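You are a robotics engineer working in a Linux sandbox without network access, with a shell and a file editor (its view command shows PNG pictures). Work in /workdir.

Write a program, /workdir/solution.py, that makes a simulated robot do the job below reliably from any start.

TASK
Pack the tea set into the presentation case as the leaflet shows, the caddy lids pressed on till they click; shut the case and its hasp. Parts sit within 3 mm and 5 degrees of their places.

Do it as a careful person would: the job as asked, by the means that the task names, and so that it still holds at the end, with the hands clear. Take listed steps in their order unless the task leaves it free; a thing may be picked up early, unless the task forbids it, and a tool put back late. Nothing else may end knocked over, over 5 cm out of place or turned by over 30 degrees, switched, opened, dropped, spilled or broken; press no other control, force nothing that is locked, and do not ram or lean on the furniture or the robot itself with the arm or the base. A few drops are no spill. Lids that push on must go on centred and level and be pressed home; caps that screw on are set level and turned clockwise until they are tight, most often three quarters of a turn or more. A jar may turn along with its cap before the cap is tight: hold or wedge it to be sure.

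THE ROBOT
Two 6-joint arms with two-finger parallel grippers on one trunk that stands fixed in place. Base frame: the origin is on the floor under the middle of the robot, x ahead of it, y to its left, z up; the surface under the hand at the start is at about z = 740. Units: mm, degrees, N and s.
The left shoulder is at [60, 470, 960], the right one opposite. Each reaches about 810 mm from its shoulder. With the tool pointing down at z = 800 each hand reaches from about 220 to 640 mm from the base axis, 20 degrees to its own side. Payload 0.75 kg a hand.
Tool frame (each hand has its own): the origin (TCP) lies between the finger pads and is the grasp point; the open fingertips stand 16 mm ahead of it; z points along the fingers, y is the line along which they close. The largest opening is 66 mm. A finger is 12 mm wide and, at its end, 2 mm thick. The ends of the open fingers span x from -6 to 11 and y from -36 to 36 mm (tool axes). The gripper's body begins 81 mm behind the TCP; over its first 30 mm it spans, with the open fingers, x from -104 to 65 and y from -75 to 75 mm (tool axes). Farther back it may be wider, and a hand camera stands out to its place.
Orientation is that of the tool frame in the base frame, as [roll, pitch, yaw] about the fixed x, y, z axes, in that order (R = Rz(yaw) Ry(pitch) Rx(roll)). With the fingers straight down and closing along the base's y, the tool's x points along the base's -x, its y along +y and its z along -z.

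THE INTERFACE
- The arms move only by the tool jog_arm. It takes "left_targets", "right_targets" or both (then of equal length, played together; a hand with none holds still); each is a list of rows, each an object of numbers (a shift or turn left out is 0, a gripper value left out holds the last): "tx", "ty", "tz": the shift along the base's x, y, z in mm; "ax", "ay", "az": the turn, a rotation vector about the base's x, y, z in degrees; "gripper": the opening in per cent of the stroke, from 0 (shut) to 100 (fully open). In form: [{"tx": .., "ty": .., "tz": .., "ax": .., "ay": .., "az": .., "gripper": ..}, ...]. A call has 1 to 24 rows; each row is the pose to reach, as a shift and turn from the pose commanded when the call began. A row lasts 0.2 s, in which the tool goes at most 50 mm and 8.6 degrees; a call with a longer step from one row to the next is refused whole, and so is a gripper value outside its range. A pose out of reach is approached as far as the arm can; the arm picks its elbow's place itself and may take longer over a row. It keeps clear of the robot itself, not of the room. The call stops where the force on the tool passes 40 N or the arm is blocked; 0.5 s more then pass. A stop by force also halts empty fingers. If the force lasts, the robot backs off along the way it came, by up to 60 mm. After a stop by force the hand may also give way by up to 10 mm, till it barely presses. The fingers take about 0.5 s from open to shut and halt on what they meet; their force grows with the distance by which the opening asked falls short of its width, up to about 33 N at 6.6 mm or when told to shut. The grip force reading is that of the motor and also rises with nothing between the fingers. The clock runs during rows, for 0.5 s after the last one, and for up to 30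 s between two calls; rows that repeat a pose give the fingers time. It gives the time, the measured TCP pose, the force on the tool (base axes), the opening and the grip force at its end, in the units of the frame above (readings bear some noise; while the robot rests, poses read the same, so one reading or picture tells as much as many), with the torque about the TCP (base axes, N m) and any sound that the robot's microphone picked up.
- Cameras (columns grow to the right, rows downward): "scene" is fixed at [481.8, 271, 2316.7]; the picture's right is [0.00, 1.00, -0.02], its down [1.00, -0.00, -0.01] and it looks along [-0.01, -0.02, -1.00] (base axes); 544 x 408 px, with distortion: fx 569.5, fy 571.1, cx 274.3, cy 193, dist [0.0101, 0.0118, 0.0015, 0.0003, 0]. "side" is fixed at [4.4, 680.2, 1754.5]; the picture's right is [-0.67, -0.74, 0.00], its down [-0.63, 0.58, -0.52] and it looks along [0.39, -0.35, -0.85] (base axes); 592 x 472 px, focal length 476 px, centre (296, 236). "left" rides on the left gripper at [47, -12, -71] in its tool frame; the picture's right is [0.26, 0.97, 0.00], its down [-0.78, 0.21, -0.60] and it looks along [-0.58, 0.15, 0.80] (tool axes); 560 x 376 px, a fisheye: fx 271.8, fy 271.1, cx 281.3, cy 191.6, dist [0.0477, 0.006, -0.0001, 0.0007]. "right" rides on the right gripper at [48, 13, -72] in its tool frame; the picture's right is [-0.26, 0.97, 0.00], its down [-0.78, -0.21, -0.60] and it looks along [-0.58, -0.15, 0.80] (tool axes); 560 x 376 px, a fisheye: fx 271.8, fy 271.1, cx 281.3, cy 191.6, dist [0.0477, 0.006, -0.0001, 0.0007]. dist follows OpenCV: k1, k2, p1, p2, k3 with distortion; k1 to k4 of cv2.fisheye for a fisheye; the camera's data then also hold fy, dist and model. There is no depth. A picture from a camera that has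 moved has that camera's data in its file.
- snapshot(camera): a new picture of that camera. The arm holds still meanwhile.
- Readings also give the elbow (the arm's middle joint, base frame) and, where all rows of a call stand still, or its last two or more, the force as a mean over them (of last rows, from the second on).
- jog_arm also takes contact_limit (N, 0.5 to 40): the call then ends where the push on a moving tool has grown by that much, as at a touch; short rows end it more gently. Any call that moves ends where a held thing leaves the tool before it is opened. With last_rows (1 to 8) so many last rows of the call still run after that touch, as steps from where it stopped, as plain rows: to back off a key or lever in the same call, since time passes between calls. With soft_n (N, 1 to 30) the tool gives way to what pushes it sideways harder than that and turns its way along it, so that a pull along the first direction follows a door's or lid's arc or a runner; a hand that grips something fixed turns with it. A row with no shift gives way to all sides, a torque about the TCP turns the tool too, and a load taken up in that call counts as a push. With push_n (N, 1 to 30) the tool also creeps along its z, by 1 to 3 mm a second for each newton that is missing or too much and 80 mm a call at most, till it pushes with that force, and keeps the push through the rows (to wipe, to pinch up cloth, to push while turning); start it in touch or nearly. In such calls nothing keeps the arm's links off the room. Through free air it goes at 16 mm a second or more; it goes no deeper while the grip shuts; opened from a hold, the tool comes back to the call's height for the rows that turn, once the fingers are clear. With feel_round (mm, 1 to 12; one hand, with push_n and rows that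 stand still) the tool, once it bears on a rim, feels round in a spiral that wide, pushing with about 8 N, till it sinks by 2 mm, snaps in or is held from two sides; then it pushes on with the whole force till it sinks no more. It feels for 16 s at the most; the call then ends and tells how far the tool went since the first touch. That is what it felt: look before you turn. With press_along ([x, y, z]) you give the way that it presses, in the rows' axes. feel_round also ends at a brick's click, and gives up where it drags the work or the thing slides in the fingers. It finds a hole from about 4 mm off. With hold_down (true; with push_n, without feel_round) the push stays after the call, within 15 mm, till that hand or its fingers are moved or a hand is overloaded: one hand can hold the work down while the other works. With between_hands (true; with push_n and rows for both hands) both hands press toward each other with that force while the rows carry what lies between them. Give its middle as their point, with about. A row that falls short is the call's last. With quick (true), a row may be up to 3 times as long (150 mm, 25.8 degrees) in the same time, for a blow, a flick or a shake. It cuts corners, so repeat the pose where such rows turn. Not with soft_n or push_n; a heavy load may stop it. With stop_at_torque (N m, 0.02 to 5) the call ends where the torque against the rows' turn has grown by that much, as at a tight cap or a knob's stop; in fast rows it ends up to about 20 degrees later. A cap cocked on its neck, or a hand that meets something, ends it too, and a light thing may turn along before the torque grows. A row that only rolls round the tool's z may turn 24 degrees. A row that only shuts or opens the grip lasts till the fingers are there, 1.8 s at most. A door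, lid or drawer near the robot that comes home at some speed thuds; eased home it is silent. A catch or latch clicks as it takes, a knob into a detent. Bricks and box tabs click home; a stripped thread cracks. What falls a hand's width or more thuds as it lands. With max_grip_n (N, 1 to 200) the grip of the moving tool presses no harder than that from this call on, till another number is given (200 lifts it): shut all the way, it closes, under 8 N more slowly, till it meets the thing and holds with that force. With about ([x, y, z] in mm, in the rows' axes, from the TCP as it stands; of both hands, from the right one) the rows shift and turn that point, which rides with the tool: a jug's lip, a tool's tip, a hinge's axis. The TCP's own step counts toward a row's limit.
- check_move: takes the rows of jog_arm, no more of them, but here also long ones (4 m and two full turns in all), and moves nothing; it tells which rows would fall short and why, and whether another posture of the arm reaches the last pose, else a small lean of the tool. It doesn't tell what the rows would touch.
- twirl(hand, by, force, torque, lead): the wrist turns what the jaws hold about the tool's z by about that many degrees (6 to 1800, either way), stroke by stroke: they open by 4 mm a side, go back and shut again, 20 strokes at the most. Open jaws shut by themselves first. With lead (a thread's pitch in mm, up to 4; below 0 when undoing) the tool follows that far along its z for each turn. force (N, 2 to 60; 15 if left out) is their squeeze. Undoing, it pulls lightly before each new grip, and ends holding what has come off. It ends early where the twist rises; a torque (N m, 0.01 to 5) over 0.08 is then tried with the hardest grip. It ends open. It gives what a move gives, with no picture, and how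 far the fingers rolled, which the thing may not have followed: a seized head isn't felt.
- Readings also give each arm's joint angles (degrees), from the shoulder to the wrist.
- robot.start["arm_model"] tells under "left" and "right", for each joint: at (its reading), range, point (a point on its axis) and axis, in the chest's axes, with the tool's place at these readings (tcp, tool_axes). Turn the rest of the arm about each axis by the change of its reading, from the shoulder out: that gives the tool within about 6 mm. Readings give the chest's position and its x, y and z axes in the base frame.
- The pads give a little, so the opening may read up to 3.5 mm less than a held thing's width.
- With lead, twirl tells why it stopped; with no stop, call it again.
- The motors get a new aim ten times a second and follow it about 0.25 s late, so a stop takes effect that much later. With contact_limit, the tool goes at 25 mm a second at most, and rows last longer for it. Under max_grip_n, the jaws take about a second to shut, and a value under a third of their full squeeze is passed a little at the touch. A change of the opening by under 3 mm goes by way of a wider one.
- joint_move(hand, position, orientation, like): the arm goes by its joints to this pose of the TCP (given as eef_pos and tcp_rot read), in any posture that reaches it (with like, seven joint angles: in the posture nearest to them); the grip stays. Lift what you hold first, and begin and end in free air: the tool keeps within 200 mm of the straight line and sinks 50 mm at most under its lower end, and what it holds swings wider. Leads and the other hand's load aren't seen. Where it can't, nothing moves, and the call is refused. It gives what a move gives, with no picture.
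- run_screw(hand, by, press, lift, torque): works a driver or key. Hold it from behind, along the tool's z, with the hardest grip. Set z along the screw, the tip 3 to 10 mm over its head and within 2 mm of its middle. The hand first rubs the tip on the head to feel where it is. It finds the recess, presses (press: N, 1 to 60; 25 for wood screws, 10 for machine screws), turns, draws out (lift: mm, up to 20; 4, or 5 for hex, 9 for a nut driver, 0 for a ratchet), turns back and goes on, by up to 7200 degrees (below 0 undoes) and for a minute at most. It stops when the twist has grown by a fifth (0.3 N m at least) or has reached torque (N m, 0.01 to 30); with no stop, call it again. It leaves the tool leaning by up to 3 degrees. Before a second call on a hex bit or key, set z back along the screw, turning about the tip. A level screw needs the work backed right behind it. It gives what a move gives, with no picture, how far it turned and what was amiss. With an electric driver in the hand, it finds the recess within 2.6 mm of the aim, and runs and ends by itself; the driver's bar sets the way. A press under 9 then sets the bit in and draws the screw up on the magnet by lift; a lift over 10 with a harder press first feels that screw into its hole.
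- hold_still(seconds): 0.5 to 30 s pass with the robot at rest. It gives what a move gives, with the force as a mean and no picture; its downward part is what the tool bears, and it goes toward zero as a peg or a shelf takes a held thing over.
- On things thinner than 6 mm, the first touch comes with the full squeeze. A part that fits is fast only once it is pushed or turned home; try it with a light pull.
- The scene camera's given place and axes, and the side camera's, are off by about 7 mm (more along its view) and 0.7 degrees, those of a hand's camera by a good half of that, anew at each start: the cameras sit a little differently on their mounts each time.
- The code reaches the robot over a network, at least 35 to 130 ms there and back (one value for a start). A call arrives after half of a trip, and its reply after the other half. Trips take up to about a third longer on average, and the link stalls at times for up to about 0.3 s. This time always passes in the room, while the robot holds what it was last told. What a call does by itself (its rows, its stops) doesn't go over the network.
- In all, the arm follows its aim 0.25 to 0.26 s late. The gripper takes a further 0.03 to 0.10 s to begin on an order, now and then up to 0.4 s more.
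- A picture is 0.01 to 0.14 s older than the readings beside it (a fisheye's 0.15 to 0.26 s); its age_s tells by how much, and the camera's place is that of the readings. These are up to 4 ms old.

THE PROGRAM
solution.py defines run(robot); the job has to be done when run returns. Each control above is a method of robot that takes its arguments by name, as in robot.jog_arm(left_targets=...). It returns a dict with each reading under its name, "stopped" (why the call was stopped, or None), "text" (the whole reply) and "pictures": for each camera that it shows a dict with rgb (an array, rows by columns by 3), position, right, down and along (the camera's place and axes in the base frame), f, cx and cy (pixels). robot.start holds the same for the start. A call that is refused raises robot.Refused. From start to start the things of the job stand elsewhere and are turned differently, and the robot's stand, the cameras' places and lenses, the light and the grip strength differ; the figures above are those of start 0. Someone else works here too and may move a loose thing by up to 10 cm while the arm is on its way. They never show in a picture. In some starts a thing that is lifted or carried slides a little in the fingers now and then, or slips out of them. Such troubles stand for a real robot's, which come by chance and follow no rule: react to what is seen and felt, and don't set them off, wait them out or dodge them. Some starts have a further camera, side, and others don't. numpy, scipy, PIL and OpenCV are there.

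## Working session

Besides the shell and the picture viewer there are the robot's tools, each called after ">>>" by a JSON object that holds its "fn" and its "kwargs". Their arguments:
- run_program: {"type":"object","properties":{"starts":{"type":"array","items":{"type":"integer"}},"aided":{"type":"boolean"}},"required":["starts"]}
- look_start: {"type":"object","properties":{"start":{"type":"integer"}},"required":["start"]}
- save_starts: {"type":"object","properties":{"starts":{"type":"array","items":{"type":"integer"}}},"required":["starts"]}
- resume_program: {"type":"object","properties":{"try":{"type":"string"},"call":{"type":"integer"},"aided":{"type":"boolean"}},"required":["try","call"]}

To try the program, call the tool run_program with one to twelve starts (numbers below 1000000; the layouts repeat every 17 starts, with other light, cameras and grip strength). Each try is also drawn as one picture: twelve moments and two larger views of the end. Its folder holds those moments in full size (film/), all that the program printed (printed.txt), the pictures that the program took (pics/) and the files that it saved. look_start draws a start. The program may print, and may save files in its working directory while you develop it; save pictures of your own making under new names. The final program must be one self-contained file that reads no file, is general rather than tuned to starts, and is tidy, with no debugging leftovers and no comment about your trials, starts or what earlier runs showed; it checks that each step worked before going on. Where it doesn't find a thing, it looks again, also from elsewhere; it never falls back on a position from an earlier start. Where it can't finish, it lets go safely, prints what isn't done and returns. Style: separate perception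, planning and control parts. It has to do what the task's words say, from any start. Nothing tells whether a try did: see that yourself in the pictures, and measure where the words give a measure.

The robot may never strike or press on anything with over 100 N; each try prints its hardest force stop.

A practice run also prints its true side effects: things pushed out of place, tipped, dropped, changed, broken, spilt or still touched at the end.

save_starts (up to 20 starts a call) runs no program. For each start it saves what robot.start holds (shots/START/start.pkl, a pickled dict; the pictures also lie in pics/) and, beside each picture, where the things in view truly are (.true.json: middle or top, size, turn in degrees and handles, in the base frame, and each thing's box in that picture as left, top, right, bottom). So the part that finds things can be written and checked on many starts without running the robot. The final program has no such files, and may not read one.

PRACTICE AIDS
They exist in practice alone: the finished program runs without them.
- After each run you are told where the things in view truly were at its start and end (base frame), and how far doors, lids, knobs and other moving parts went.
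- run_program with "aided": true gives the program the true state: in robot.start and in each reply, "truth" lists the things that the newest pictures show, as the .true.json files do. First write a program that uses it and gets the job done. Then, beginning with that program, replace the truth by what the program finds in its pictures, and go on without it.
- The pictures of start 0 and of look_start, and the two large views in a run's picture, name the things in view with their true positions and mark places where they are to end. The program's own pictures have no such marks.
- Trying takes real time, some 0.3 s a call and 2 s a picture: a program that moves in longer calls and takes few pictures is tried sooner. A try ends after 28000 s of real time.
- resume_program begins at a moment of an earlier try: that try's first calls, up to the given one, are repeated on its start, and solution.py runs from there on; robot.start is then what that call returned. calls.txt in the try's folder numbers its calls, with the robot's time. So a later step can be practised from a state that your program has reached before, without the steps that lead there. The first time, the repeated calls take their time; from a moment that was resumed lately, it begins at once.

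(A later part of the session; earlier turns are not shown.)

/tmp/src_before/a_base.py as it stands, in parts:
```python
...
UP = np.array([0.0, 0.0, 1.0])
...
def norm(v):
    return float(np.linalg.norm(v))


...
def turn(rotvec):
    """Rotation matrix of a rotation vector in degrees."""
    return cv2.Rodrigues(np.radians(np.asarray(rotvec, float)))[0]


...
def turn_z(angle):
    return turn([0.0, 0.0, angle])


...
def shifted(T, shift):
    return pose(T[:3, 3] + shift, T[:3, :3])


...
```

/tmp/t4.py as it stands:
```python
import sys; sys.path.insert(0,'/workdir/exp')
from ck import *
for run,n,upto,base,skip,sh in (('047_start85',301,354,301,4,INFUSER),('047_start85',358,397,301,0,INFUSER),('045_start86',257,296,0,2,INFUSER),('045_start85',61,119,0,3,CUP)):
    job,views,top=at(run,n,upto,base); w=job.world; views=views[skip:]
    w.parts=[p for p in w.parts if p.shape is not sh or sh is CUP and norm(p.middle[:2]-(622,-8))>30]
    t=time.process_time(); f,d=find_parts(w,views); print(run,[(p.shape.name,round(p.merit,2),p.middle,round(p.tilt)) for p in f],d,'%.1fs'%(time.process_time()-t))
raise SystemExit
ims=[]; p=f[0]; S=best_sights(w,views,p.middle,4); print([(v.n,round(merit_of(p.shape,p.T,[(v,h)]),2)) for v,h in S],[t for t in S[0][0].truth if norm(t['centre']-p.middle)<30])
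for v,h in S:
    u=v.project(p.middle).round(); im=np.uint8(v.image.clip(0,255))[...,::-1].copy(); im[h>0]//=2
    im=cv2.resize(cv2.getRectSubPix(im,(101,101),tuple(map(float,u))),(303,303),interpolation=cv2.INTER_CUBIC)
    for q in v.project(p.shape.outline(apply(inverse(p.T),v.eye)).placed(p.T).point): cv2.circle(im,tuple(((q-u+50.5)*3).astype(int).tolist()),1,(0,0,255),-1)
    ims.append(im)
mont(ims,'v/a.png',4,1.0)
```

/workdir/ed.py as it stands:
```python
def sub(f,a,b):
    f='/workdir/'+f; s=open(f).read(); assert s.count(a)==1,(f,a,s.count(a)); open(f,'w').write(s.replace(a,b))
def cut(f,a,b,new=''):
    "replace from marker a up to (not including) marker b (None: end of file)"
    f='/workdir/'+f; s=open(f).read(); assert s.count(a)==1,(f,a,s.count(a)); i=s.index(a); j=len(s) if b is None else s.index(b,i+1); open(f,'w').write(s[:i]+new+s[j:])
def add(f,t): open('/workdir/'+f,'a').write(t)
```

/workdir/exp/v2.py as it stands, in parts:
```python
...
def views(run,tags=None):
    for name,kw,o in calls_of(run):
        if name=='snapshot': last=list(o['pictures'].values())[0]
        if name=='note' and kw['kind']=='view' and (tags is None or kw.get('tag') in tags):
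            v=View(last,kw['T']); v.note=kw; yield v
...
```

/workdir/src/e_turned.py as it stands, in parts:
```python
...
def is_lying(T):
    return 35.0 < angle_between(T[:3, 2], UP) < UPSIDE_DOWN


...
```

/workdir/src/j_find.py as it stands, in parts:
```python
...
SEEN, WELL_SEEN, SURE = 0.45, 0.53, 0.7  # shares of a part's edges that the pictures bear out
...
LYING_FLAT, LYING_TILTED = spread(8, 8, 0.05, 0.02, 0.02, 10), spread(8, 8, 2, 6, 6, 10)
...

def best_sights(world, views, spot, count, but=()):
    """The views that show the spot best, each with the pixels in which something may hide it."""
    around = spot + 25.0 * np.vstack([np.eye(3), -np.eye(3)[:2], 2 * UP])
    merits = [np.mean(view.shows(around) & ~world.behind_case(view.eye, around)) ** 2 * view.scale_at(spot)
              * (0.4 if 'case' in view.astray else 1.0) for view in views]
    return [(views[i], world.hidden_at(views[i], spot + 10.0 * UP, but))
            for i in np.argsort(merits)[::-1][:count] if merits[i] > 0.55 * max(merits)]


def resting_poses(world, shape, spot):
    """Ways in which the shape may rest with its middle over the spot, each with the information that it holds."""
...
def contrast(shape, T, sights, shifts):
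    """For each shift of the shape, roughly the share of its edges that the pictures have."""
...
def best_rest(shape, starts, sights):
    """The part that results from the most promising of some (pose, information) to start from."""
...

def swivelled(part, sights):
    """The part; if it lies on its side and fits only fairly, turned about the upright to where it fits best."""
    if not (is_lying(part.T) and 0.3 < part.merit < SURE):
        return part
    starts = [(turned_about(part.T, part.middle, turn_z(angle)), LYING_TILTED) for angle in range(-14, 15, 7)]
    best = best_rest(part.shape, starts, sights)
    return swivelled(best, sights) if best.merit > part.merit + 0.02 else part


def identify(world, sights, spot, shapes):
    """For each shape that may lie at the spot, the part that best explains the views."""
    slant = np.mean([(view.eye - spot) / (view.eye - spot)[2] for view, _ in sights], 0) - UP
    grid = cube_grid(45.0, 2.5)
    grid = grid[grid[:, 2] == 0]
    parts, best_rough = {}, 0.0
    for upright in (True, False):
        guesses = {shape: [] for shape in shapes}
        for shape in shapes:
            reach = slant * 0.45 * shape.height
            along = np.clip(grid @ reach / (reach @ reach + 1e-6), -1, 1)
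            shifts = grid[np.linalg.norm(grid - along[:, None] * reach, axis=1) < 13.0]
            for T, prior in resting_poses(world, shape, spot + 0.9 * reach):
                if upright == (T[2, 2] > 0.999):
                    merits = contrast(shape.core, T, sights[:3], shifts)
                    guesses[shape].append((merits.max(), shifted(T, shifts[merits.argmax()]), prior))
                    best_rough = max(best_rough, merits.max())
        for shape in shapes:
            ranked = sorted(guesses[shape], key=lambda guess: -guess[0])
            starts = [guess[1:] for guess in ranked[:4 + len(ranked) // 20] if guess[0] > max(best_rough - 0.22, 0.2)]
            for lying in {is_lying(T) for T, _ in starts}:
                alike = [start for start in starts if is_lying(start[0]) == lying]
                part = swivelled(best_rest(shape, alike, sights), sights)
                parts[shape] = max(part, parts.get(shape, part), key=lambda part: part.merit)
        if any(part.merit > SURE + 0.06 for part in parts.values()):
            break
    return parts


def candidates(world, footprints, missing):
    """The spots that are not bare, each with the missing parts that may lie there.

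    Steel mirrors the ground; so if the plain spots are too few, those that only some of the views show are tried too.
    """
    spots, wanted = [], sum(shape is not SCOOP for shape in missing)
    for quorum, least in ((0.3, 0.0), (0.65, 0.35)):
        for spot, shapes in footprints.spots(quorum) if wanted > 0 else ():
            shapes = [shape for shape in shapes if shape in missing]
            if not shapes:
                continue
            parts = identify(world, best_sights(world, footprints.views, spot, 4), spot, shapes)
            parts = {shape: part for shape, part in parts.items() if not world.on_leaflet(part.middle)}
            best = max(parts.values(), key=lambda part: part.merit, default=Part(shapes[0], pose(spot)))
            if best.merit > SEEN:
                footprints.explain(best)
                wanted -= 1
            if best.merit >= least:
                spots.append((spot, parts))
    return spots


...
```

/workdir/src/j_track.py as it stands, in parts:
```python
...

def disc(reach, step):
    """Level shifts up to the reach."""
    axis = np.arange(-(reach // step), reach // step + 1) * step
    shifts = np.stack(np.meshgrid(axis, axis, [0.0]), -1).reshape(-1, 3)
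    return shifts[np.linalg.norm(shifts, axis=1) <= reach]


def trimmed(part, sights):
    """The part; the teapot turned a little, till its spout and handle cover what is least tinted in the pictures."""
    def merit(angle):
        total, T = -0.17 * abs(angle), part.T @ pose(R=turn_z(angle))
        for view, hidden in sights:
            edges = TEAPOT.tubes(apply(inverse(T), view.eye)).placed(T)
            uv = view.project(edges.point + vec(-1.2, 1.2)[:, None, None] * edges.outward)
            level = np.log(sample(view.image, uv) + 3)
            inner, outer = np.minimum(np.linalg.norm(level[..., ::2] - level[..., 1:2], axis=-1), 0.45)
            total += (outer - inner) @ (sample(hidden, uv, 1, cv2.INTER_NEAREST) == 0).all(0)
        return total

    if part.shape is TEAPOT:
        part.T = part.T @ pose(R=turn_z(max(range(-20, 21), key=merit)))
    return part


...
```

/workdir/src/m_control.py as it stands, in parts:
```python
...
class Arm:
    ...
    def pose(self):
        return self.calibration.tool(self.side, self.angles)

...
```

```bash
cd /workdir && python3 - <<'EOF'
import sys; sys.path.insert(0,'/workdir')
from ed import sub, cut
cut('src/j_find.py', "def swivelled(part", "def candidates(", '''def swivelled(part, sights):
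    """The part; if it lies on its side and fits only fairly, turned about its middle to where it fits best."""
    if not (is_lying(part.T) and 0.3 < part.merit < SURE):
        return part
    shape, shifts, guesses = part.shape, disc(3.0, 1.5), []
    for tilt in [part.tilt] + [tilt for tilt in shape.tilts if tilt % 180 and abs(tilt - part.tilt) > 4.0]:
        for yaw in range(0, 360, 6):
            R = turn_z(yaw) @ turn([0, tilt, 0])
            T = pose(part.middle - R @ shape.middle, R)
            merits = contrast(shape.core, T, sights[:3], shifts)
            guesses.append((merits.max(), shifted(T, shifts[merits.argmax()]), LYING_TILTED))
    best = best_rest(shape, [guess[1:] for guess in sorted(guesses, key=lambda guess: -guess[0])[:8]], sights)
    return best if best.merit > part.merit + 0.04 else part


def identify(world, sights, spot, shapes):
    """For each shape that may lie at the spot, the part that best explains the views."""
    slant = np.mean([(view.eye - spot) / (view.eye - spot)[2] for view, _ in sights], 0) - UP
    grid, fits, best_rough = disc(55.0, 2.5), [], 0.0
    for upright in (True, False):
        guesses = {shape: [] for shape in shapes}
        for shape in shapes:
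            reach = slant * 0.45 * shape.height
            along = np.clip(grid @ reach / (reach @ reach + 1e-6), -1, 1)
            shifts = grid[np.linalg.norm(grid - along[:, None] * reach, axis=1) < 13.0]
            for T, prior in resting_poses(world, shape, spot + 0.9 * reach):
                if upright == (T[2, 2] > 0.999):
                    merits = contrast(shape.core, T, sights[:3], shifts)
                    guesses[shape].append((merits.max(), shifted(T, shifts[merits.argmax()]), prior))
                    best_rough = max(best_rough, merits.max())
        for shape in shapes:
            ranked = sorted(guesses[shape], key=lambda guess: -guess[0])
            starts = [guess[1:] for guess in ranked[:4 + len(ranked) // 20] if guess[0] > max(best_rough - 0.22, 0.2)]
            fits += [best_rest(shape, [start for start in starts if is_lying(start[0]) == lying], sights)
                     for lying in {is_lying(T) for T, _ in starts}]
        best = max([0.0] + [part.merit for part in fits])
        if best > SURE + 0.06:
            break
    fits = [swivelled(part, sights) if part.merit > best - 0.15 else part for part in fits]
    return {part.shape: part for part in sorted(fits, key=lambda part: part.merit)}


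''')
s=open('src/j_track.py').read(); i=s.index('def disc('); j=s.index('def trimmed'); d=s[i:j]; open('src/j_track.py','w').write(s[:i]+s[j:])
sub('src/j_find.py','def best_sights(', d+'def best_sights(')
EOF
./py /tmp/t4.py;  (time bash fpall) > /tmp/fp_after.txt 2>&1; cat /tmp/fp_after.txt | cut -c1-250
```

```text
047_start85 [('infuser', np.float64(0.83), array([432.9, 591.1, 768.7]), 79)] [array([793.6, 339.6, 747. ])] 3.6s
047_start85 [('infuser', np.float64(0.76), array([432.2, 591.5, 766.9]), 81)] [] 2.1s
045_start86 [('infuser', np.float64(0.73), array([348.8, 154.3, 758.7]), 81)] [array([787.8, 226.7, 747. ]), array([760.8, 232.7, 747. ])] 4.1s
045_start85 [('cup', np.float64(0.71), array([460.6,  43.1, 761.8]), 64), ('green caddy', np.float64(0.86), array([608. , 394.5, 777. ]), 0)] [array([830.6, 333.4, 747. ])] 2.3s
12s [(163, 450)] 0 18 [] infuser e[-1.  1. -1.] tilt 91/91 m 0.57
20s [(235, 203), (205, 564)] 1 18 [] 
32s [(235, 204), (265, 195), (340, 168), (208, 213), (298, 198), (316, 174), (361, 159), (283, 174)] 2 18 [] 
17s [(259, 153)] 3 18 [] 
15s [(237, 195)] 4 18 [] 
21s [(355, 90)] 5 18 [] MISS infuser [278.0, 329.0, 760.0] tilt 19 got teapot 0.74
7s [] 6 18 [] 
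26s [(361, 165), (247, 186), (220, 198), (343, 135), (292, 180), (364, 117)] 7 18 [] 
16s [] 8 18 [] 
33s [(280, 501), (301, 240), (313, 156), (298, 267), (286, 438)] 9 18 [] 
31s [(367, 122), (364, 98), (286, 146), (310, 128), (244, 158)] 10 18 [] 
7s [] 11 18 [] 
11s [] 12 18 [] 
24s [(349, 215), (355, 188), (364, 146), (340, 245)] 13 18 [] 
11s [] 14 18 [] 
14s [(334, 174)] 15 18 [] 
10s [] 16 18 [] 

real	2m53.007s
user	5m12.612s
sys	0m0.366s
```

>>> {"fn": "run_program", "kwargs": {"starts": [100,101,102,103,104,105,106,107,108,109]}}

```text
start 100: the program ran to its end; ended at 1264 s after 732 calls; force stops 0; side effects: none; picture: runs/048_start100/film.png
truly, at the start (base frame, mm): presentation case middle [622.0, 218.0, 762.0], turned -19.0 degrees; teapot middle [351.0, 570.0, 773.0], turned 34.0 degrees; infuser middle [476.0, 544.0, 764.0], turned 95.0 degrees; teapot lid middle [635.0, 439.0, 760.0], turned -101.0 degrees; pitcher middle [386.0, 372.0, 765.0], turned -11.0 degrees; tea sieve middle [649.0, 719.0, 749.0], turned -121.0 degrees; red caddy middle [569.0, 496.0, 777.0], turned -156.0 degrees; green caddy middle [495.0, 466.0, 777.0], turned 64.0 degrees; bamboo saucer middle [374.0, 240.0, 747.0], turned 64.0 degrees; flowered cup middle [660.0, -52.0, 765.0], turned -87.0 degrees; bamboo saucer middle [671.0, -163.0, 755.0], turned 129.0 degrees; flowered cup middle [323.0, -19.0, 757.0], turned -164.0 degrees; bamboo saucer middle [420.0, -1.0, 755.0], turned -159.0 degrees; flowered cup middle [554.0, -251.0, 757.0], turned 93.0 degrees; bamboo saucer middle [373.0, 108.0, 747.0], turned 6.0 degrees; flowered cup middle [379.0, -184.0, 765.0], turned -166.0 degrees
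truly, at the end (base frame, mm): presentation case middle [480.0, 225.0, 762.0], turned -87.0 degrees; teapot middle [531.0, 319.0, 774.0], turned -86.0 degrees; infuser middle [532.0, 316.0, 785.0], turned -56.0 degrees; teapot lid middle [532.0, 316.0, 808.0], turned 60.0 degrees; pitcher middle [536.0, 216.0, 777.0], turned -80.0 degrees; tea sieve middle [536.0, 217.0, 801.0], turned -179.0 degrees; red caddy middle [539.0, 155.0, 781.0], turned 128.0 degrees; green caddy middle [543.0, 102.0, 781.0], turned 1.0 degrees; bamboo saucer middle [465.0, 113.0, 779.0], turned 54.0 degrees; flowered cup middle [457.0, 261.0, 793.0], turned -71.0 degrees; bamboo saucer middle [461.0, 188.0, 779.0], turned 179.0 degrees; flowered cup middle [451.0, 335.0, 793.0], turned -121.0 degrees; bamboo saucer middle [456.0, 261.0, 779.0], turned 111.0 degrees; flowered cup middle [463.0, 114.0, 793.0], turned 124.0 degrees; bamboo saucer middle [451.0, 335.0, 779.0], turned 55.0 degrees; flowered cup middle [460.0, 188.0, 793.0], turned -82.0 degrees
packing the green lid: the green lid cannot be taken as it lies
The tea set is packed; the case and its hasp are shut.

start 101: the program ran to its end; ended at 1350 s after 791 calls; force stops 1, the hardest at 40 N; side effects: none; picture: runs/048_start101/film.png
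truly, at the start (base frame, mm): presentation case middle [651.0, -146.0, 762.0], turned -178.0 degrees; teapot middle [281.0, 314.0, 770.0], turned 99.0 degrees; infuser middle [321.0, -68.0, 756.0], turned -50.0 degrees; teapot lid middle [333.0, 217.0, 760.0], turned 6.0 degrees; pitcher middle [511.0, 318.0, 773.0], turned 63.0 degrees; tea sieve middle [329.0, 63.0, 757.0], turned -134.0 degrees; red caddy middle [481.0, 123.0, 777.0], turned 23.0 degrees; green caddy middle [621.0, 17.0, 769.0], turned -68.0 degrees; bamboo saucer middle [325.0, -162.0, 747.0], turned 98.0 degrees; flowered cup middle [548.0, -425.0, 765.0], turned -10.0 degrees; bamboo saucer middle [409.0, -631.0, 751.0], turned 66.0 degrees; flowered cup middle [781.0, -419.0, 757.0], turned -21.0 degrees; bamboo saucer middle [282.0, -528.0, 755.0], turned -49.0 degrees; flowered cup middle [296.0, -341.0, 765.0], turned -86.0 degrees; bamboo saucer middle [408.0, -513.0, 755.0], turned 172.0 degrees; flowered cup middle [529.0, -569.0, 765.0], turned 128.0 degrees
truly, at the end (base frame, mm): presentation case middle [565.0, -278.0, 762.0], turned -117.0 degrees; teapot middle [654.0, -223.0, 774.0], turned -119.0 degrees; infuser middle [654.0, -223.0, 785.0], turned -58.0 degrees; teapot lid middle [654.0, -223.0, 808.0], turned -80.0 degrees; pitcher middle [611.0, -313.0, 777.0], turned 7.0 degrees; tea sieve middle [610.0, -312.0, 801.0], turned -82.0 degrees; red caddy middle [582.0, -367.0, 781.0], turned -16.0 degrees; green caddy middle [557.0, -413.0, 781.0], turned -11.0 degrees; bamboo saucer middle [595.0, -169.0, 779.0], turned 76.0 degrees; flowered cup middle [530.0, -521.0, 765.0], turned -23.0 degrees; bamboo saucer middle [496.0, -366.0, 779.0], turned 145.0 degrees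; bamboo saucer middle [529.0, -301.0, 779.0], turned -30.0 degrees; flowered cup middle [595.0, -169.0, 793.0], turned -109.0 degrees; bamboo saucer middle [563.0, -235.0, 779.0], turned -151.0 degrees; flowered cup middle [562.0, -235.0, 793.0], turned 168.0 degrees; bamboo scoop middle [319.0, -486.0, 756.0], turned 153.0 degrees
packing the sieve: the sieve has slipped out of the fingers
packing the red caddy: the red caddy is not where it was
packing the cup 2: the cup is not where it was
packing the cup 2: the right arm was held up on its way
packing the cup 3: the cup cannot be taken as it lies
packing the cup 3: the cup cannot be taken as it lies
packing the cup 3: the cup cannot be taken as it lies
packing the cup 3: the cup cannot be taken as it lies
Giving up: packing the cup 3 has failed.
Not done: the cup 3 is not packed; the cup 4 is not packed; the scoop is not packed; the lid is not shut; the hasp is not shut.

start 102: the program ran to its end; ended at 1368 s after 742 calls; force stops 0; side effects: none; picture: runs/048_start102/film.png
truly, at the start (base frame, mm): presentation case middle [495.0, 180.0, 762.0], turned -9.0 degrees; teapot middle [343.0, 543.0, 773.0], turned -90.0 degrees; infuser middle [256.0, 389.0, 757.0], turned 88.0 degrees; teapot lid middle [622.0, 674.0, 752.0], turned -16.0 degrees; pitcher middle [424.0, 557.0, 773.0], turned -70.0 degrees; tea sieve middle [494.0, 405.0, 757.0], turned 65.0 degrees; red caddy middle [580.0, 601.0, 777.0], turned -177.0 degrees; green caddy middle [595.0, 396.0, 777.0], turned -166.0 degrees; bamboo saucer middle [328.0, -13.0, 754.0], turned -47.0 degrees; flowered cup middle [619.0, 2.0, 757.0], turned 177.0 degrees; bamboo saucer middle [395.0, -332.0, 747.0], turned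 -3.0 degrees; flowered cup middle [570.0, -162.0, 765.0], turned -88.0 degrees; bamboo saucer middle [430.0, -61.0, 755.0], turned -90.0 degrees; flowered cup middle [401.0, -224.0, 765.0], turned -98.0 degrees; bamboo saucer middle [381.0, -142.0, 755.0], turned -2.0 degrees; flowered cup middle [684.0, -176.0, 757.0], turned -161.0 degrees
truly, at the end (base frame, mm): presentation case middle [455.0, 174.0, 762.0], turned -90.0 degrees; teapot middle [511.0, 265.0, 774.0], turned -91.0 degrees; infuser middle [510.0, 262.0, 785.0], turned -84.0 degrees; teapot lid middle [509.0, 263.0, 808.0], turned 20.0 degrees; pitcher middle [510.0, 161.0, 777.0], turned -172.0 degrees; tea sieve middle [510.0, 162.0, 801.0], turned -84.0 degrees; red caddy middle [511.0, 101.0, 781.0], turned 97.0 degrees; green caddy middle [510.0, 49.0, 781.0], turned 5.0 degrees; bamboo saucer middle [434.0, 284.0, 779.0], turned 3.0 degrees; flowered cup middle [434.0, 64.0, 793.0], turned -70.0 degrees; bamboo saucer middle [434.0, 63.0, 779.0], turned -170.0 degrees; flowered cup middle [434.0, 285.0, 793.0], turned -24.0 degrees; bamboo saucer middle [435.0, 211.0, 779.0], turned 121.0 degrees; flowered cup middle [433.0, 212.0, 793.0], turned -52.0 degrees; bamboo saucer middle [433.0, 137.0, 779.0], turned 119.0 degrees; flowered cup middle [434.0, 138.0, 793.0], turned -133.0 degrees
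turning the case toward the robot: a move was refused: row 1 steps farther than a row can; nothing moved
packing the infuser: the infuser is not where it was
packing the green caddy: the case is not where it was
packing the green lid: the case is not where it was
The tea set is packed; the case and its hasp are shut.

start 103: the program ran to its end; ended at 1409 s after 841 calls; force stops 0; side effects: none; picture: runs/048_start103/film.png
truly, at the start (base frame, mm): presentation case middle [555.0, 80.0, 762.0], turned -13.0 degrees; teapot middle [444.0, 445.0, 773.0], turned -3.0 degrees; infuser middle [291.0, 316.0, 764.0], turned 53.0 degrees; teapot lid middle [568.0, 570.0, 752.0], turned 3.0 degrees; pitcher middle [555.0, 394.0, 773.0], turned 172.0 degrees; tea sieve middle [466.0, 360.0, 757.0], turned -124.0 degrees; red caddy middle [581.0, 461.0, 777.0], turned 5.0 degrees; green caddy middle [390.0, 310.0, 777.0], turned 172.0 degrees; bamboo saucer middle [280.0, -289.0, 752.0], turned -88.0 degrees; flowered cup middle [463.0, -98.0, 760.0], turned 158.0 degrees; bamboo saucer middle [429.0, -257.0, 755.0], turned 161.0 degrees; flowered cup middle [615.0, -284.0, 765.0], turned -9.0 degrees; bamboo saucer middle [309.0, 145.0, 747.0], turned -135.0 degrees; flowered cup middle [711.0, -183.0, 757.0], turned -163.0 degrees; bamboo saucer middle [383.0, -342.0, 755.0], turned -178.0 degrees; flowered cup middle [407.0, -441.0, 757.0], turned 106.0 degrees
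truly, at the end (base frame, mm): presentation case middle [475.0, 59.0, 762.0], turned -90.0 degrees; teapot middle [529.0, 150.0, 774.0], turned -89.0 degrees; infuser middle [531.0, 149.0, 785.0], turned -64.0 degrees; teapot lid middle [530.0, 149.0, 808.0], turned 167.0 degrees; pitcher middle [528.0, 46.0, 777.0], turned 117.0 degrees; tea sieve middle [529.0, 46.0, 801.0], turned -107.0 degrees; red caddy middle [531.0, -15.0, 781.0], turned 6.0 degrees; green caddy middle [529.0, -67.0, 781.0], turned 51.0 degrees; bamboo saucer middle [453.0, 22.0, 779.0], turned 156.0 degrees; flowered cup middle [453.0, 171.0, 793.0], turned -13.0 degrees; bamboo saucer middle [454.0, 98.0, 779.0], turned -153.0 degrees; flowered cup middle [455.0, 21.0, 793.0], turned 39.0 degrees; bamboo saucer middle [454.0, 170.0, 779.0], turned -124.0 degrees; flowered cup middle [454.0, 98.0, 793.0], turned -131.0 degrees; bamboo saucer middle [453.0, -50.0, 779.0], turned -158.0 degrees; flowered cup middle [454.0, -50.0, 793.0], turned 153.0 degrees
packing the infuser: the infuser has slipped out of the fingers
packing the saucer 2: the saucer has slipped out of the fingers
The tea set is packed; the case and its hasp are shut.

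start 104: the program ran to its end; ended at 1440 s after 907 calls; force stops 0; side effects: none; picture: runs/048_start104/film.png
truly, at the start (base frame, mm): presentation case middle [589.0, 69.0, 762.0], turned 10.0 degrees; teapot middle [468.0, 587.0, 765.0], turned -178.0 degrees; infuser middle [483.0, 262.0, 764.0], turned 94.0 degrees; teapot lid middle [292.0, 313.0, 760.0], turned -73.0 degrees; pitcher middle [331.0, 576.0, 765.0], turned -131.0 degrees; tea sieve middle [322.0, 172.0, 749.0], turned 132.0 degrees; red caddy middle [584.0, 303.0, 777.0], turned -26.0 degrees; green caddy middle [293.0, 380.0, 777.0], turned 95.0 degrees; bamboo saucer middle [551.0, -339.0, 755.0], turned 54.0 degrees; flowered cup middle [335.0, -46.0, 757.0], turned -35.0 degrees; bamboo saucer middle [296.0, -313.0, 755.0], turned 132.0 degrees; flowered cup middle [529.0, -445.0, 757.0], turned -9.0 degrees; bamboo saucer middle [514.0, -177.0, 755.0], turned 8.0 degrees; flowered cup middle [330.0, -222.0, 765.0], turned -14.0 degrees; bamboo saucer middle [447.0, -333.0, 755.0], turned 143.0 degrees; flowered cup middle [714.0, -213.0, 757.0], turned 158.0 degrees
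truly, at the end (base frame, mm): presentation case middle [488.0, 64.0, 762.0], turned -86.0 degrees; teapot middle [536.0, 160.0, 774.0], turned -82.0 degrees; infuser middle [536.0, 158.0, 785.0], turned 31.0 degrees; teapot lid middle [535.0, 157.0, 808.0], turned 180.0 degrees; pitcher middle [545.0, 57.0, 777.0], turned -139.0 degrees; tea sieve middle [544.0, 58.0, 801.0], turned 79.0 degrees; red caddy middle [547.0, -5.0, 781.0], turned 91.0 degrees; green caddy middle [553.0, -55.0, 781.0], turned 58.0 degrees; bamboo saucer middle [469.0, 24.0, 779.0], turned 91.0 degrees; flowered cup middle [457.0, 173.0, 793.0], turned -11.0 degrees; bamboo saucer middle [475.0, -47.0, 779.0], turned 72.0 degrees; flowered cup middle [476.0, -47.0, 793.0], turned 36.0 degrees; bamboo saucer middle [459.0, 172.0, 779.0], turned 54.0 degrees; flowered cup middle [462.0, 100.0, 793.0], turned 20.0 degrees; flowered cup middle [471.0, 23.0, 793.0], turned 172.0 degrees; bamboo scoop middle [416.0, 57.0, 782.0], turned -85.0 degrees
packing the green caddy: the green caddy cannot be taken as it lies
packing the red lid: the case is not where it was
packing the red lid: the case is not where it was
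packing the saucer 3: the saucer is not where it was
The tea set is packed; the case and its hasp are shut.

start 105: the program ran to its end; ended at 708 s after 439 calls; force stops 0; side effects: none; picture: runs/048_start105/film.png
truly, at the start (base frame, mm): presentation case middle [521.0, 20.0, 762.0], turned -90.0 degrees; teapot middle [356.0, 286.0, 773.0], turned -147.0 degrees; infuser middle [598.0, 255.0, 764.0], turned 56.0 degrees; teapot lid middle [506.0, 322.0, 760.0], turned -47.0 degrees; pitcher middle [406.0, 383.0, 773.0], turned 7.0 degrees; tea sieve middle [598.0, 532.0, 749.0], turned 171.0 degrees; red caddy middle [586.0, 393.0, 777.0], turned 163.0 degrees; green caddy middle [318.0, 392.0, 769.0], turned 156.0 degrees; bamboo saucer middle [512.0, -291.0, 755.0], turned -178.0 degrees; flowered cup middle [348.0, -109.0, 757.0], turned 157.0 degrees; bamboo saucer middle [379.0, -334.0, 755.0], turned 75.0 degrees; flowered cup middle [765.0, -260.0, 757.0], turned 16.0 degrees; bamboo saucer middle [527.0, -199.0, 755.0], turned -45.0 degrees; flowered cup middle [312.0, -240.0, 759.0], turned -35.0 degrees; bamboo saucer middle [638.0, -409.0, 755.0], turned 30.0 degrees; flowered cup middle [535.0, -456.0, 759.0], turned 0.0 degrees
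truly, at the end (base frame, mm): presentation case middle [449.0, 4.0, 762.0], turned -89.0 degrees; teapot middle [502.0, 95.0, 774.0], turned -89.0 degrees; infuser middle [502.0, 95.0, 785.0], turned -135.0 degrees; teapot lid middle [502.0, 94.0, 808.0], turned -162.0 degrees; pitcher middle [505.0, -8.0, 777.0], turned -93.0 degrees; tea sieve middle [504.0, -7.0, 801.0], turned 124.0 degrees; red caddy middle [506.0, -68.0, 781.0], turned -81.0 degrees; green caddy middle [469.0, 387.0, 777.0], turned 160.0 degrees; bamboo saucer middle [512.0, -291.0, 755.0], turned -178.0 degrees; flowered cup middle [405.0, -243.0, 765.0], turned 144.0 degrees; bamboo saucer middle [379.0, -334.0, 755.0], turned 75.0 degrees; flowered cup middle [765.0, -260.0, 757.0], turned 16.0 degrees; bamboo saucer middle [527.0, -199.0, 755.0], turned -45.0 degrees; flowered cup middle [312.0, -240.0, 759.0], turned -35.0 degrees; bamboo saucer middle [638.0, -409.0, 755.0], turned 30.0 degrees; flowered cup middle [535.0, -456.0, 759.0], turned 0.0 degrees
Giving up: packing the green caddy has failed.
Not done: the green caddy is not packed; the red lid is not packed; the green lid is not packed; the saucer 1 is not packed; the saucer 2 is not packed; the saucer 3 is not packed; the saucer 4 is not packed; the cup 1 is not packed; the cup 2 is not packed; the cup 3 is not packed; the cup 4 is not packed; the scoop is not packed; the lid is not shut; the hasp is not shut.

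start 106: the program ran to its end; ended at 1172 s after 681 calls; force stops 0; side effects: none; picture: runs/048_start106/film.png
truly, at the start (base frame, mm): presentation case middle [544.0, 14.0, 762.0], turned -87.0 degrees; teapot middle [355.0, 380.0, 773.0], turned 176.0 degrees; infuser middle [329.0, 175.0, 756.0], turned -148.0 degrees; teapot lid middle [659.0, 247.0, 760.0], turned 9.0 degrees; pitcher middle [468.0, 525.0, 765.0], turned -10.0 degrees; tea sieve middle [359.0, 91.0, 749.0], turned -154.0 degrees; red caddy middle [450.0, 220.0, 777.0], turned -176.0 degrees; green caddy middle [448.0, 361.0, 777.0], turned -180.0 degrees; bamboo saucer middle [342.0, -76.0, 747.0], turned 111.0 degrees; flowered cup middle [311.0, -163.0, 759.0], turned -117.0 degrees; bamboo saucer middle [479.0, -322.0, 755.0], turned -110.0 degrees; flowered cup middle [698.0, -421.0, 759.0], turned 57.0 degrees; bamboo saucer middle [452.0, -207.0, 755.0], turned 177.0 degrees; flowered cup middle [607.0, -259.0, 765.0], turned 98.0 degrees; bamboo saucer middle [544.0, -474.0, 747.0], turned -44.0 degrees; flowered cup middle [348.0, -295.0, 765.0], turned -81.0 degrees
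truly, at the end (base frame, mm): presentation case middle [491.0, 23.0, 762.0], turned -91.0 degrees; teapot middle [546.0, 114.0, 774.0], turned -90.0 degrees; infuser middle [547.0, 113.0, 785.0], turned 60.0 degrees; teapot lid middle [547.0, 113.0, 808.0], turned 75.0 degrees; pitcher middle [545.0, 9.0, 777.0], turned -144.0 degrees; tea sieve middle [546.0, 9.0, 801.0], turned -95.0 degrees; red caddy middle [547.0, -51.0, 781.0], turned 166.0 degrees; green caddy middle [546.0, -102.0, 781.0], turned 34.0 degrees; bamboo saucer middle [471.0, 133.0, 779.0], turned 100.0 degrees; flowered cup middle [469.0, 133.0, 793.0], turned 126.0 degrees; bamboo saucer middle [468.0, -13.0, 779.0], turned -80.0 degrees; flowered cup middle [469.0, -88.0, 793.0], turned -18.0 degrees; bamboo saucer middle [469.0, 60.0, 779.0], turned -30.0 degrees; flowered cup middle [470.0, 61.0, 793.0], turned 161.0 degrees; bamboo saucer middle [470.0, -87.0, 779.0], turned -4.0 degrees; flowered cup middle [470.0, -14.0, 793.0], turned -18.0 degrees
packing the red lid: the red lid is not where it was
The tea set is packed; the case and its hasp are shut.

start 107: the program ran to its end; ended at 1149 s after 709 calls; force stops 0; side effects: none; picture: runs/048_start107/film.png
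truly, at the start (base frame, mm): presentation case middle [502.0, 116.0, 762.0], turned -21.0 degrees; teapot middle [324.0, 444.0, 773.0], turned -74.0 degrees; infuser middle [278.0, 329.0, 760.0], turned -44.0 degrees; teapot lid middle [467.0, 332.0, 760.0], turned 111.0 degrees; pitcher middle [433.0, 626.0, 765.0], turned 110.0 degrees; tea sieve middle [540.0, 628.0, 749.0], turned 158.0 degrees; red caddy middle [496.0, 416.0, 777.0], turned 72.0 degrees; green caddy middle [592.0, 417.0, 777.0], turned -77.0 degrees; bamboo saucer middle [378.0, -112.0, 755.0], turned 168.0 degrees; flowered cup middle [660.0, -206.0, 759.0], turned 91.0 degrees; bamboo saucer middle [338.0, -236.0, 755.0], turned 116.0 degrees; flowered cup middle [561.0, -220.0, 765.0], turned 142.0 degrees; bamboo saucer middle [587.0, -306.0, 755.0], turned 145.0 degrees; flowered cup middle [640.0, -97.0, 757.0], turned 77.0 degrees; bamboo saucer middle [463.0, -264.0, 755.0], turned -52.0 degrees; flowered cup middle [378.0, -387.0, 757.0], turned -65.0 degrees
truly, at the end (base frame, mm): presentation case middle [463.0, 120.0, 762.0], turned -90.0 degrees; teapot middle [518.0, 210.0, 774.0], turned -90.0 degrees; infuser middle [519.0, 208.0, 785.0], turned -141.0 degrees; teapot lid middle [519.0, 208.0, 808.0], turned -96.0 degrees; pitcher middle [518.0, 106.0, 777.0], turned 6.0 degrees; tea sieve middle [518.0, 107.0, 801.0], turned -4.0 degrees; red caddy middle [519.0, 45.0, 781.0], turned 0.0 degrees; green caddy middle [519.0, -7.0, 781.0], turned -147.0 degrees; bamboo saucer middle [440.0, 230.0, 779.0], turned -72.0 degrees; flowered cup middle [440.0, 83.0, 793.0], turned 95.0 degrees; bamboo saucer middle [441.0, 155.0, 779.0], turned 90.0 degrees; bamboo saucer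 middle [441.0, 9.0, 779.0], turned -175.0 degrees; flowered cup middle [439.0, 230.0, 793.0], turned -150.0 degrees; bamboo saucer middle [440.0, 82.0, 779.0], turned -131.0 degrees; flowered cup middle [441.0, 8.0, 793.0], turned 33.0 degrees; bamboo scoop middle [389.0, 120.0, 782.0], turned -90.0 degrees
packing the cup 3: the cup has slipped out of the fingers
The tea set is packed; the case and its hasp are shut.

start 108: the program ran to its end; ended at 582 s after 342 calls; force stops 0; side effects: none; picture: runs/048_start108/film.png
truly, at the start (base frame, mm): presentation case middle [566.0, 143.0, 762.0], turned 175.0 degrees; teapot middle [445.0, 588.0, 773.0], turned -163.0 degrees; infuser middle [428.0, 456.0, 764.0], turned -47.0 degrees; teapot lid middle [516.0, 371.0, 760.0], turned 2.0 degrees; pitcher middle [616.0, 381.0, 773.0], turned 14.0 degrees; tea sieve middle [351.0, 479.0, 757.0], turned -91.0 degrees; red caddy middle [447.0, 385.0, 777.0], turned 16.0 degrees; green caddy middle [617.0, 453.0, 777.0], turned -100.0 degrees; bamboo saucer middle [369.0, -102.0, 755.0], turned -6.0 degrees; flowered cup middle [487.0, -137.0, 765.0], turned 10.0 degrees; bamboo saucer middle [360.0, -188.0, 755.0], turned 152.0 degrees; flowered cup middle [374.0, -283.0, 765.0], turned -149.0 degrees; bamboo saucer middle [592.0, -314.0, 755.0], turned 75.0 degrees; flowered cup middle [603.0, -112.0, 765.0], turned 145.0 degrees; bamboo saucer middle [546.0, -230.0, 755.0], turned 107.0 degrees; flowered cup middle [722.0, -201.0, 757.0], turned 136.0 degrees
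truly, at the end (base frame, mm): presentation case middle [479.0, 132.0, 762.0], turned -87.0 degrees; teapot middle [529.0, 225.0, 774.0], turned -86.0 degrees; infuser middle [529.0, 223.0, 785.0], turned 168.0 degrees; teapot lid middle [528.0, 223.0, 808.0], turned -114.0 degrees; pitcher middle [534.0, 121.0, 777.0], turned -117.0 degrees; tea sieve middle [533.0, 122.0, 801.0], turned 125.0 degrees; red caddy middle [538.0, 60.0, 781.0], turned -55.0 degrees; green caddy middle [539.0, 10.0, 781.0], turned -169.0 degrees; bamboo saucer middle [369.0, -102.0, 755.0], turned -6.0 degrees; flowered cup middle [487.0, -137.0, 765.0], turned 10.0 degrees; bamboo saucer middle [360.0, -188.0, 755.0], turned 152.0 degrees; flowered cup middle [374.0, -283.0, 765.0], turned -149.0 degrees; bamboo saucer middle [592.0, -314.0, 755.0], turned 75.0 degrees; flowered cup middle [603.0, -112.0, 765.0], turned 145.0 degrees; bamboo saucer middle [546.0, -230.0, 755.0], turned 107.0 degrees; flowered cup middle [722.0, -201.0, 757.0], turned 136.0 degrees
packing the green lid: the case is not where it was
packing the green lid: the case is not where it was
packing the green lid: the case is not where it was
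packing the green lid: the case is not where it was
Giving up: packing the green lid has failed.
Not done: the green lid is not packed; the saucer 1 is not packed; the saucer 2 is not packed; the saucer 3 is not packed; the saucer 4 is not packed; the cup 1 is not packed; the cup 2 is not packed; the cup 3 is not packed; the cup 4 is not packed; the scoop is not packed; the lid is not shut; the hasp is not shut.

start 109: the program ran to its end; ended at 1155 s after 679 calls; force stops 0; side effects: none; picture: runs/048_start109/film.png
truly, at the start (base frame, mm): presentation case middle [551.0, 23.0, 762.0], turned 21.0 degrees; teapot middle [312.0, 347.0, 773.0], turned -179.0 degrees; infuser middle [295.0, 176.0, 759.0], turned 28.0 degrees; teapot lid middle [301.0, 115.0, 752.0], turned 34.0 degrees; pitcher middle [333.0, 489.0, 769.0], turned 39.0 degrees; tea sieve middle [587.0, 526.0, 749.0], turned -126.0 degrees; red caddy middle [468.0, 358.0, 777.0], turned -55.0 degrees; green caddy middle [537.0, 277.0, 777.0], turned 105.0 degrees; bamboo saucer middle [294.0, -20.0, 747.0], turned -131.0 degrees; flowered cup middle [441.0, -273.0, 765.0], turned 95.0 degrees; bamboo saucer middle [432.0, -180.0, 755.0], turned -5.0 degrees; flowered cup middle [270.0, -354.0, 760.0], turned -131.0 degrees; bamboo saucer middle [716.0, -321.0, 747.0], turned -174.0 degrees; flowered cup middle [531.0, -303.0, 765.0], turned 88.0 degrees; bamboo saucer middle [372.0, -436.0, 754.0], turned 165.0 degrees; flowered cup middle [325.0, -229.0, 765.0], turned -146.0 degrees
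truly, at the end (base frame, mm): presentation case middle [473.0, 18.0, 762.0], turned -90.0 degrees; teapot middle [528.0, 109.0, 774.0], turned -90.0 degrees; infuser middle [528.0, 108.0, 785.0], turned -172.0 degrees; teapot lid middle [527.0, 108.0, 808.0], turned -50.0 degrees; pitcher middle [529.0, 5.0, 777.0], turned -95.0 degrees; tea sieve middle [529.0, 5.0, 801.0], turned -173.0 degrees; red caddy middle [531.0, -56.0, 781.0], turned -65.0 degrees; green caddy middle [531.0, -106.0, 781.0], turned 109.0 degrees; bamboo saucer middle [451.0, 127.0, 779.0], turned -115.0 degrees; flowered cup middle [452.0, 55.0, 793.0], turned 162.0 degrees; bamboo saucer middle [453.0, 55.0, 779.0], turned 86.0 degrees; bamboo saucer middle [452.0, -19.0, 779.0], turned -124.0 degrees; flowered cup middle [452.0, -20.0, 793.0], turned 123.0 degrees; bamboo scoop middle [400.0, 18.0, 782.0], turned 90.0 degrees; red caddy lid middle [531.0, -56.0, 805.0], turned 22.0 degrees; green caddy lid middle [531.0, -106.0, 805.0], turned -32.0 degrees
packing the sieve: the sieve has slipped out of the fingers
packing the teapot lid: the teapot lid cannot be taken as it lies
The tea set is packed; the case and its hasp are shut.
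```

```bash
cd /workdir; ls; ls src; wc -l src/*.py; ls -d */ | head -50; ls runs 2>/dev/null | tail -20
```

```text
__pycache__
build
dev.py
ed.py
exp
final
fpall
lg
mont.py
pics
py
resume.txt
runs
shots
sol.py
solution.py
src
start0
v
a_base.py
b_arm.py
c_colour.py
d_edges.py
e_shapes.py
e_turned.py
f_layout.py
g_calibration.py
h_eyes.py
i_world.py
j_eyes.py
j_find.py
j_track.py
k_plan.py
l_grasp.py
l_haul.py
l_places.py
l_shut.py
m_control.py
n_rig.py
o_handle.py
o_shut.py
p_job.py
   168 src/a_base.py
    99 src/b_arm.py
    65 src/c_colour.py
   209 src/d_edges.py
   169 src/e_shapes.py
   239 src/e_turned.py
   116 src/f_layout.py
   160 src/g_calibration.py
    69 src/h_eyes.py
   238 src/i_world.py
   134 src/j_eyes.py
   300 src/j_find.py
   117 src/j_track.py
   153 src/k_plan.py
   318 src/l_grasp.py
   123 src/l_haul.py
    41 src/l_places.py
    62 src/l_shut.py
   182 src/m_control.py
   190 src/n_rig.py
   281 src/o_handle.py
    81 src/o_shut.py
   152 src/p_job.py
  3666 total
__pycache__/
exp/
pics/
runs/
shots/
src/
start0/
v/
043_start71
043_start84
044_start40
045_start73
045_start78
045_start82
045_start85
045_start86
046_start85
047_start85
048_start100
048_start101
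048_start102
048_start103
048_start104
048_start105
048_start106
048_start107
048_start108
048_start109
```

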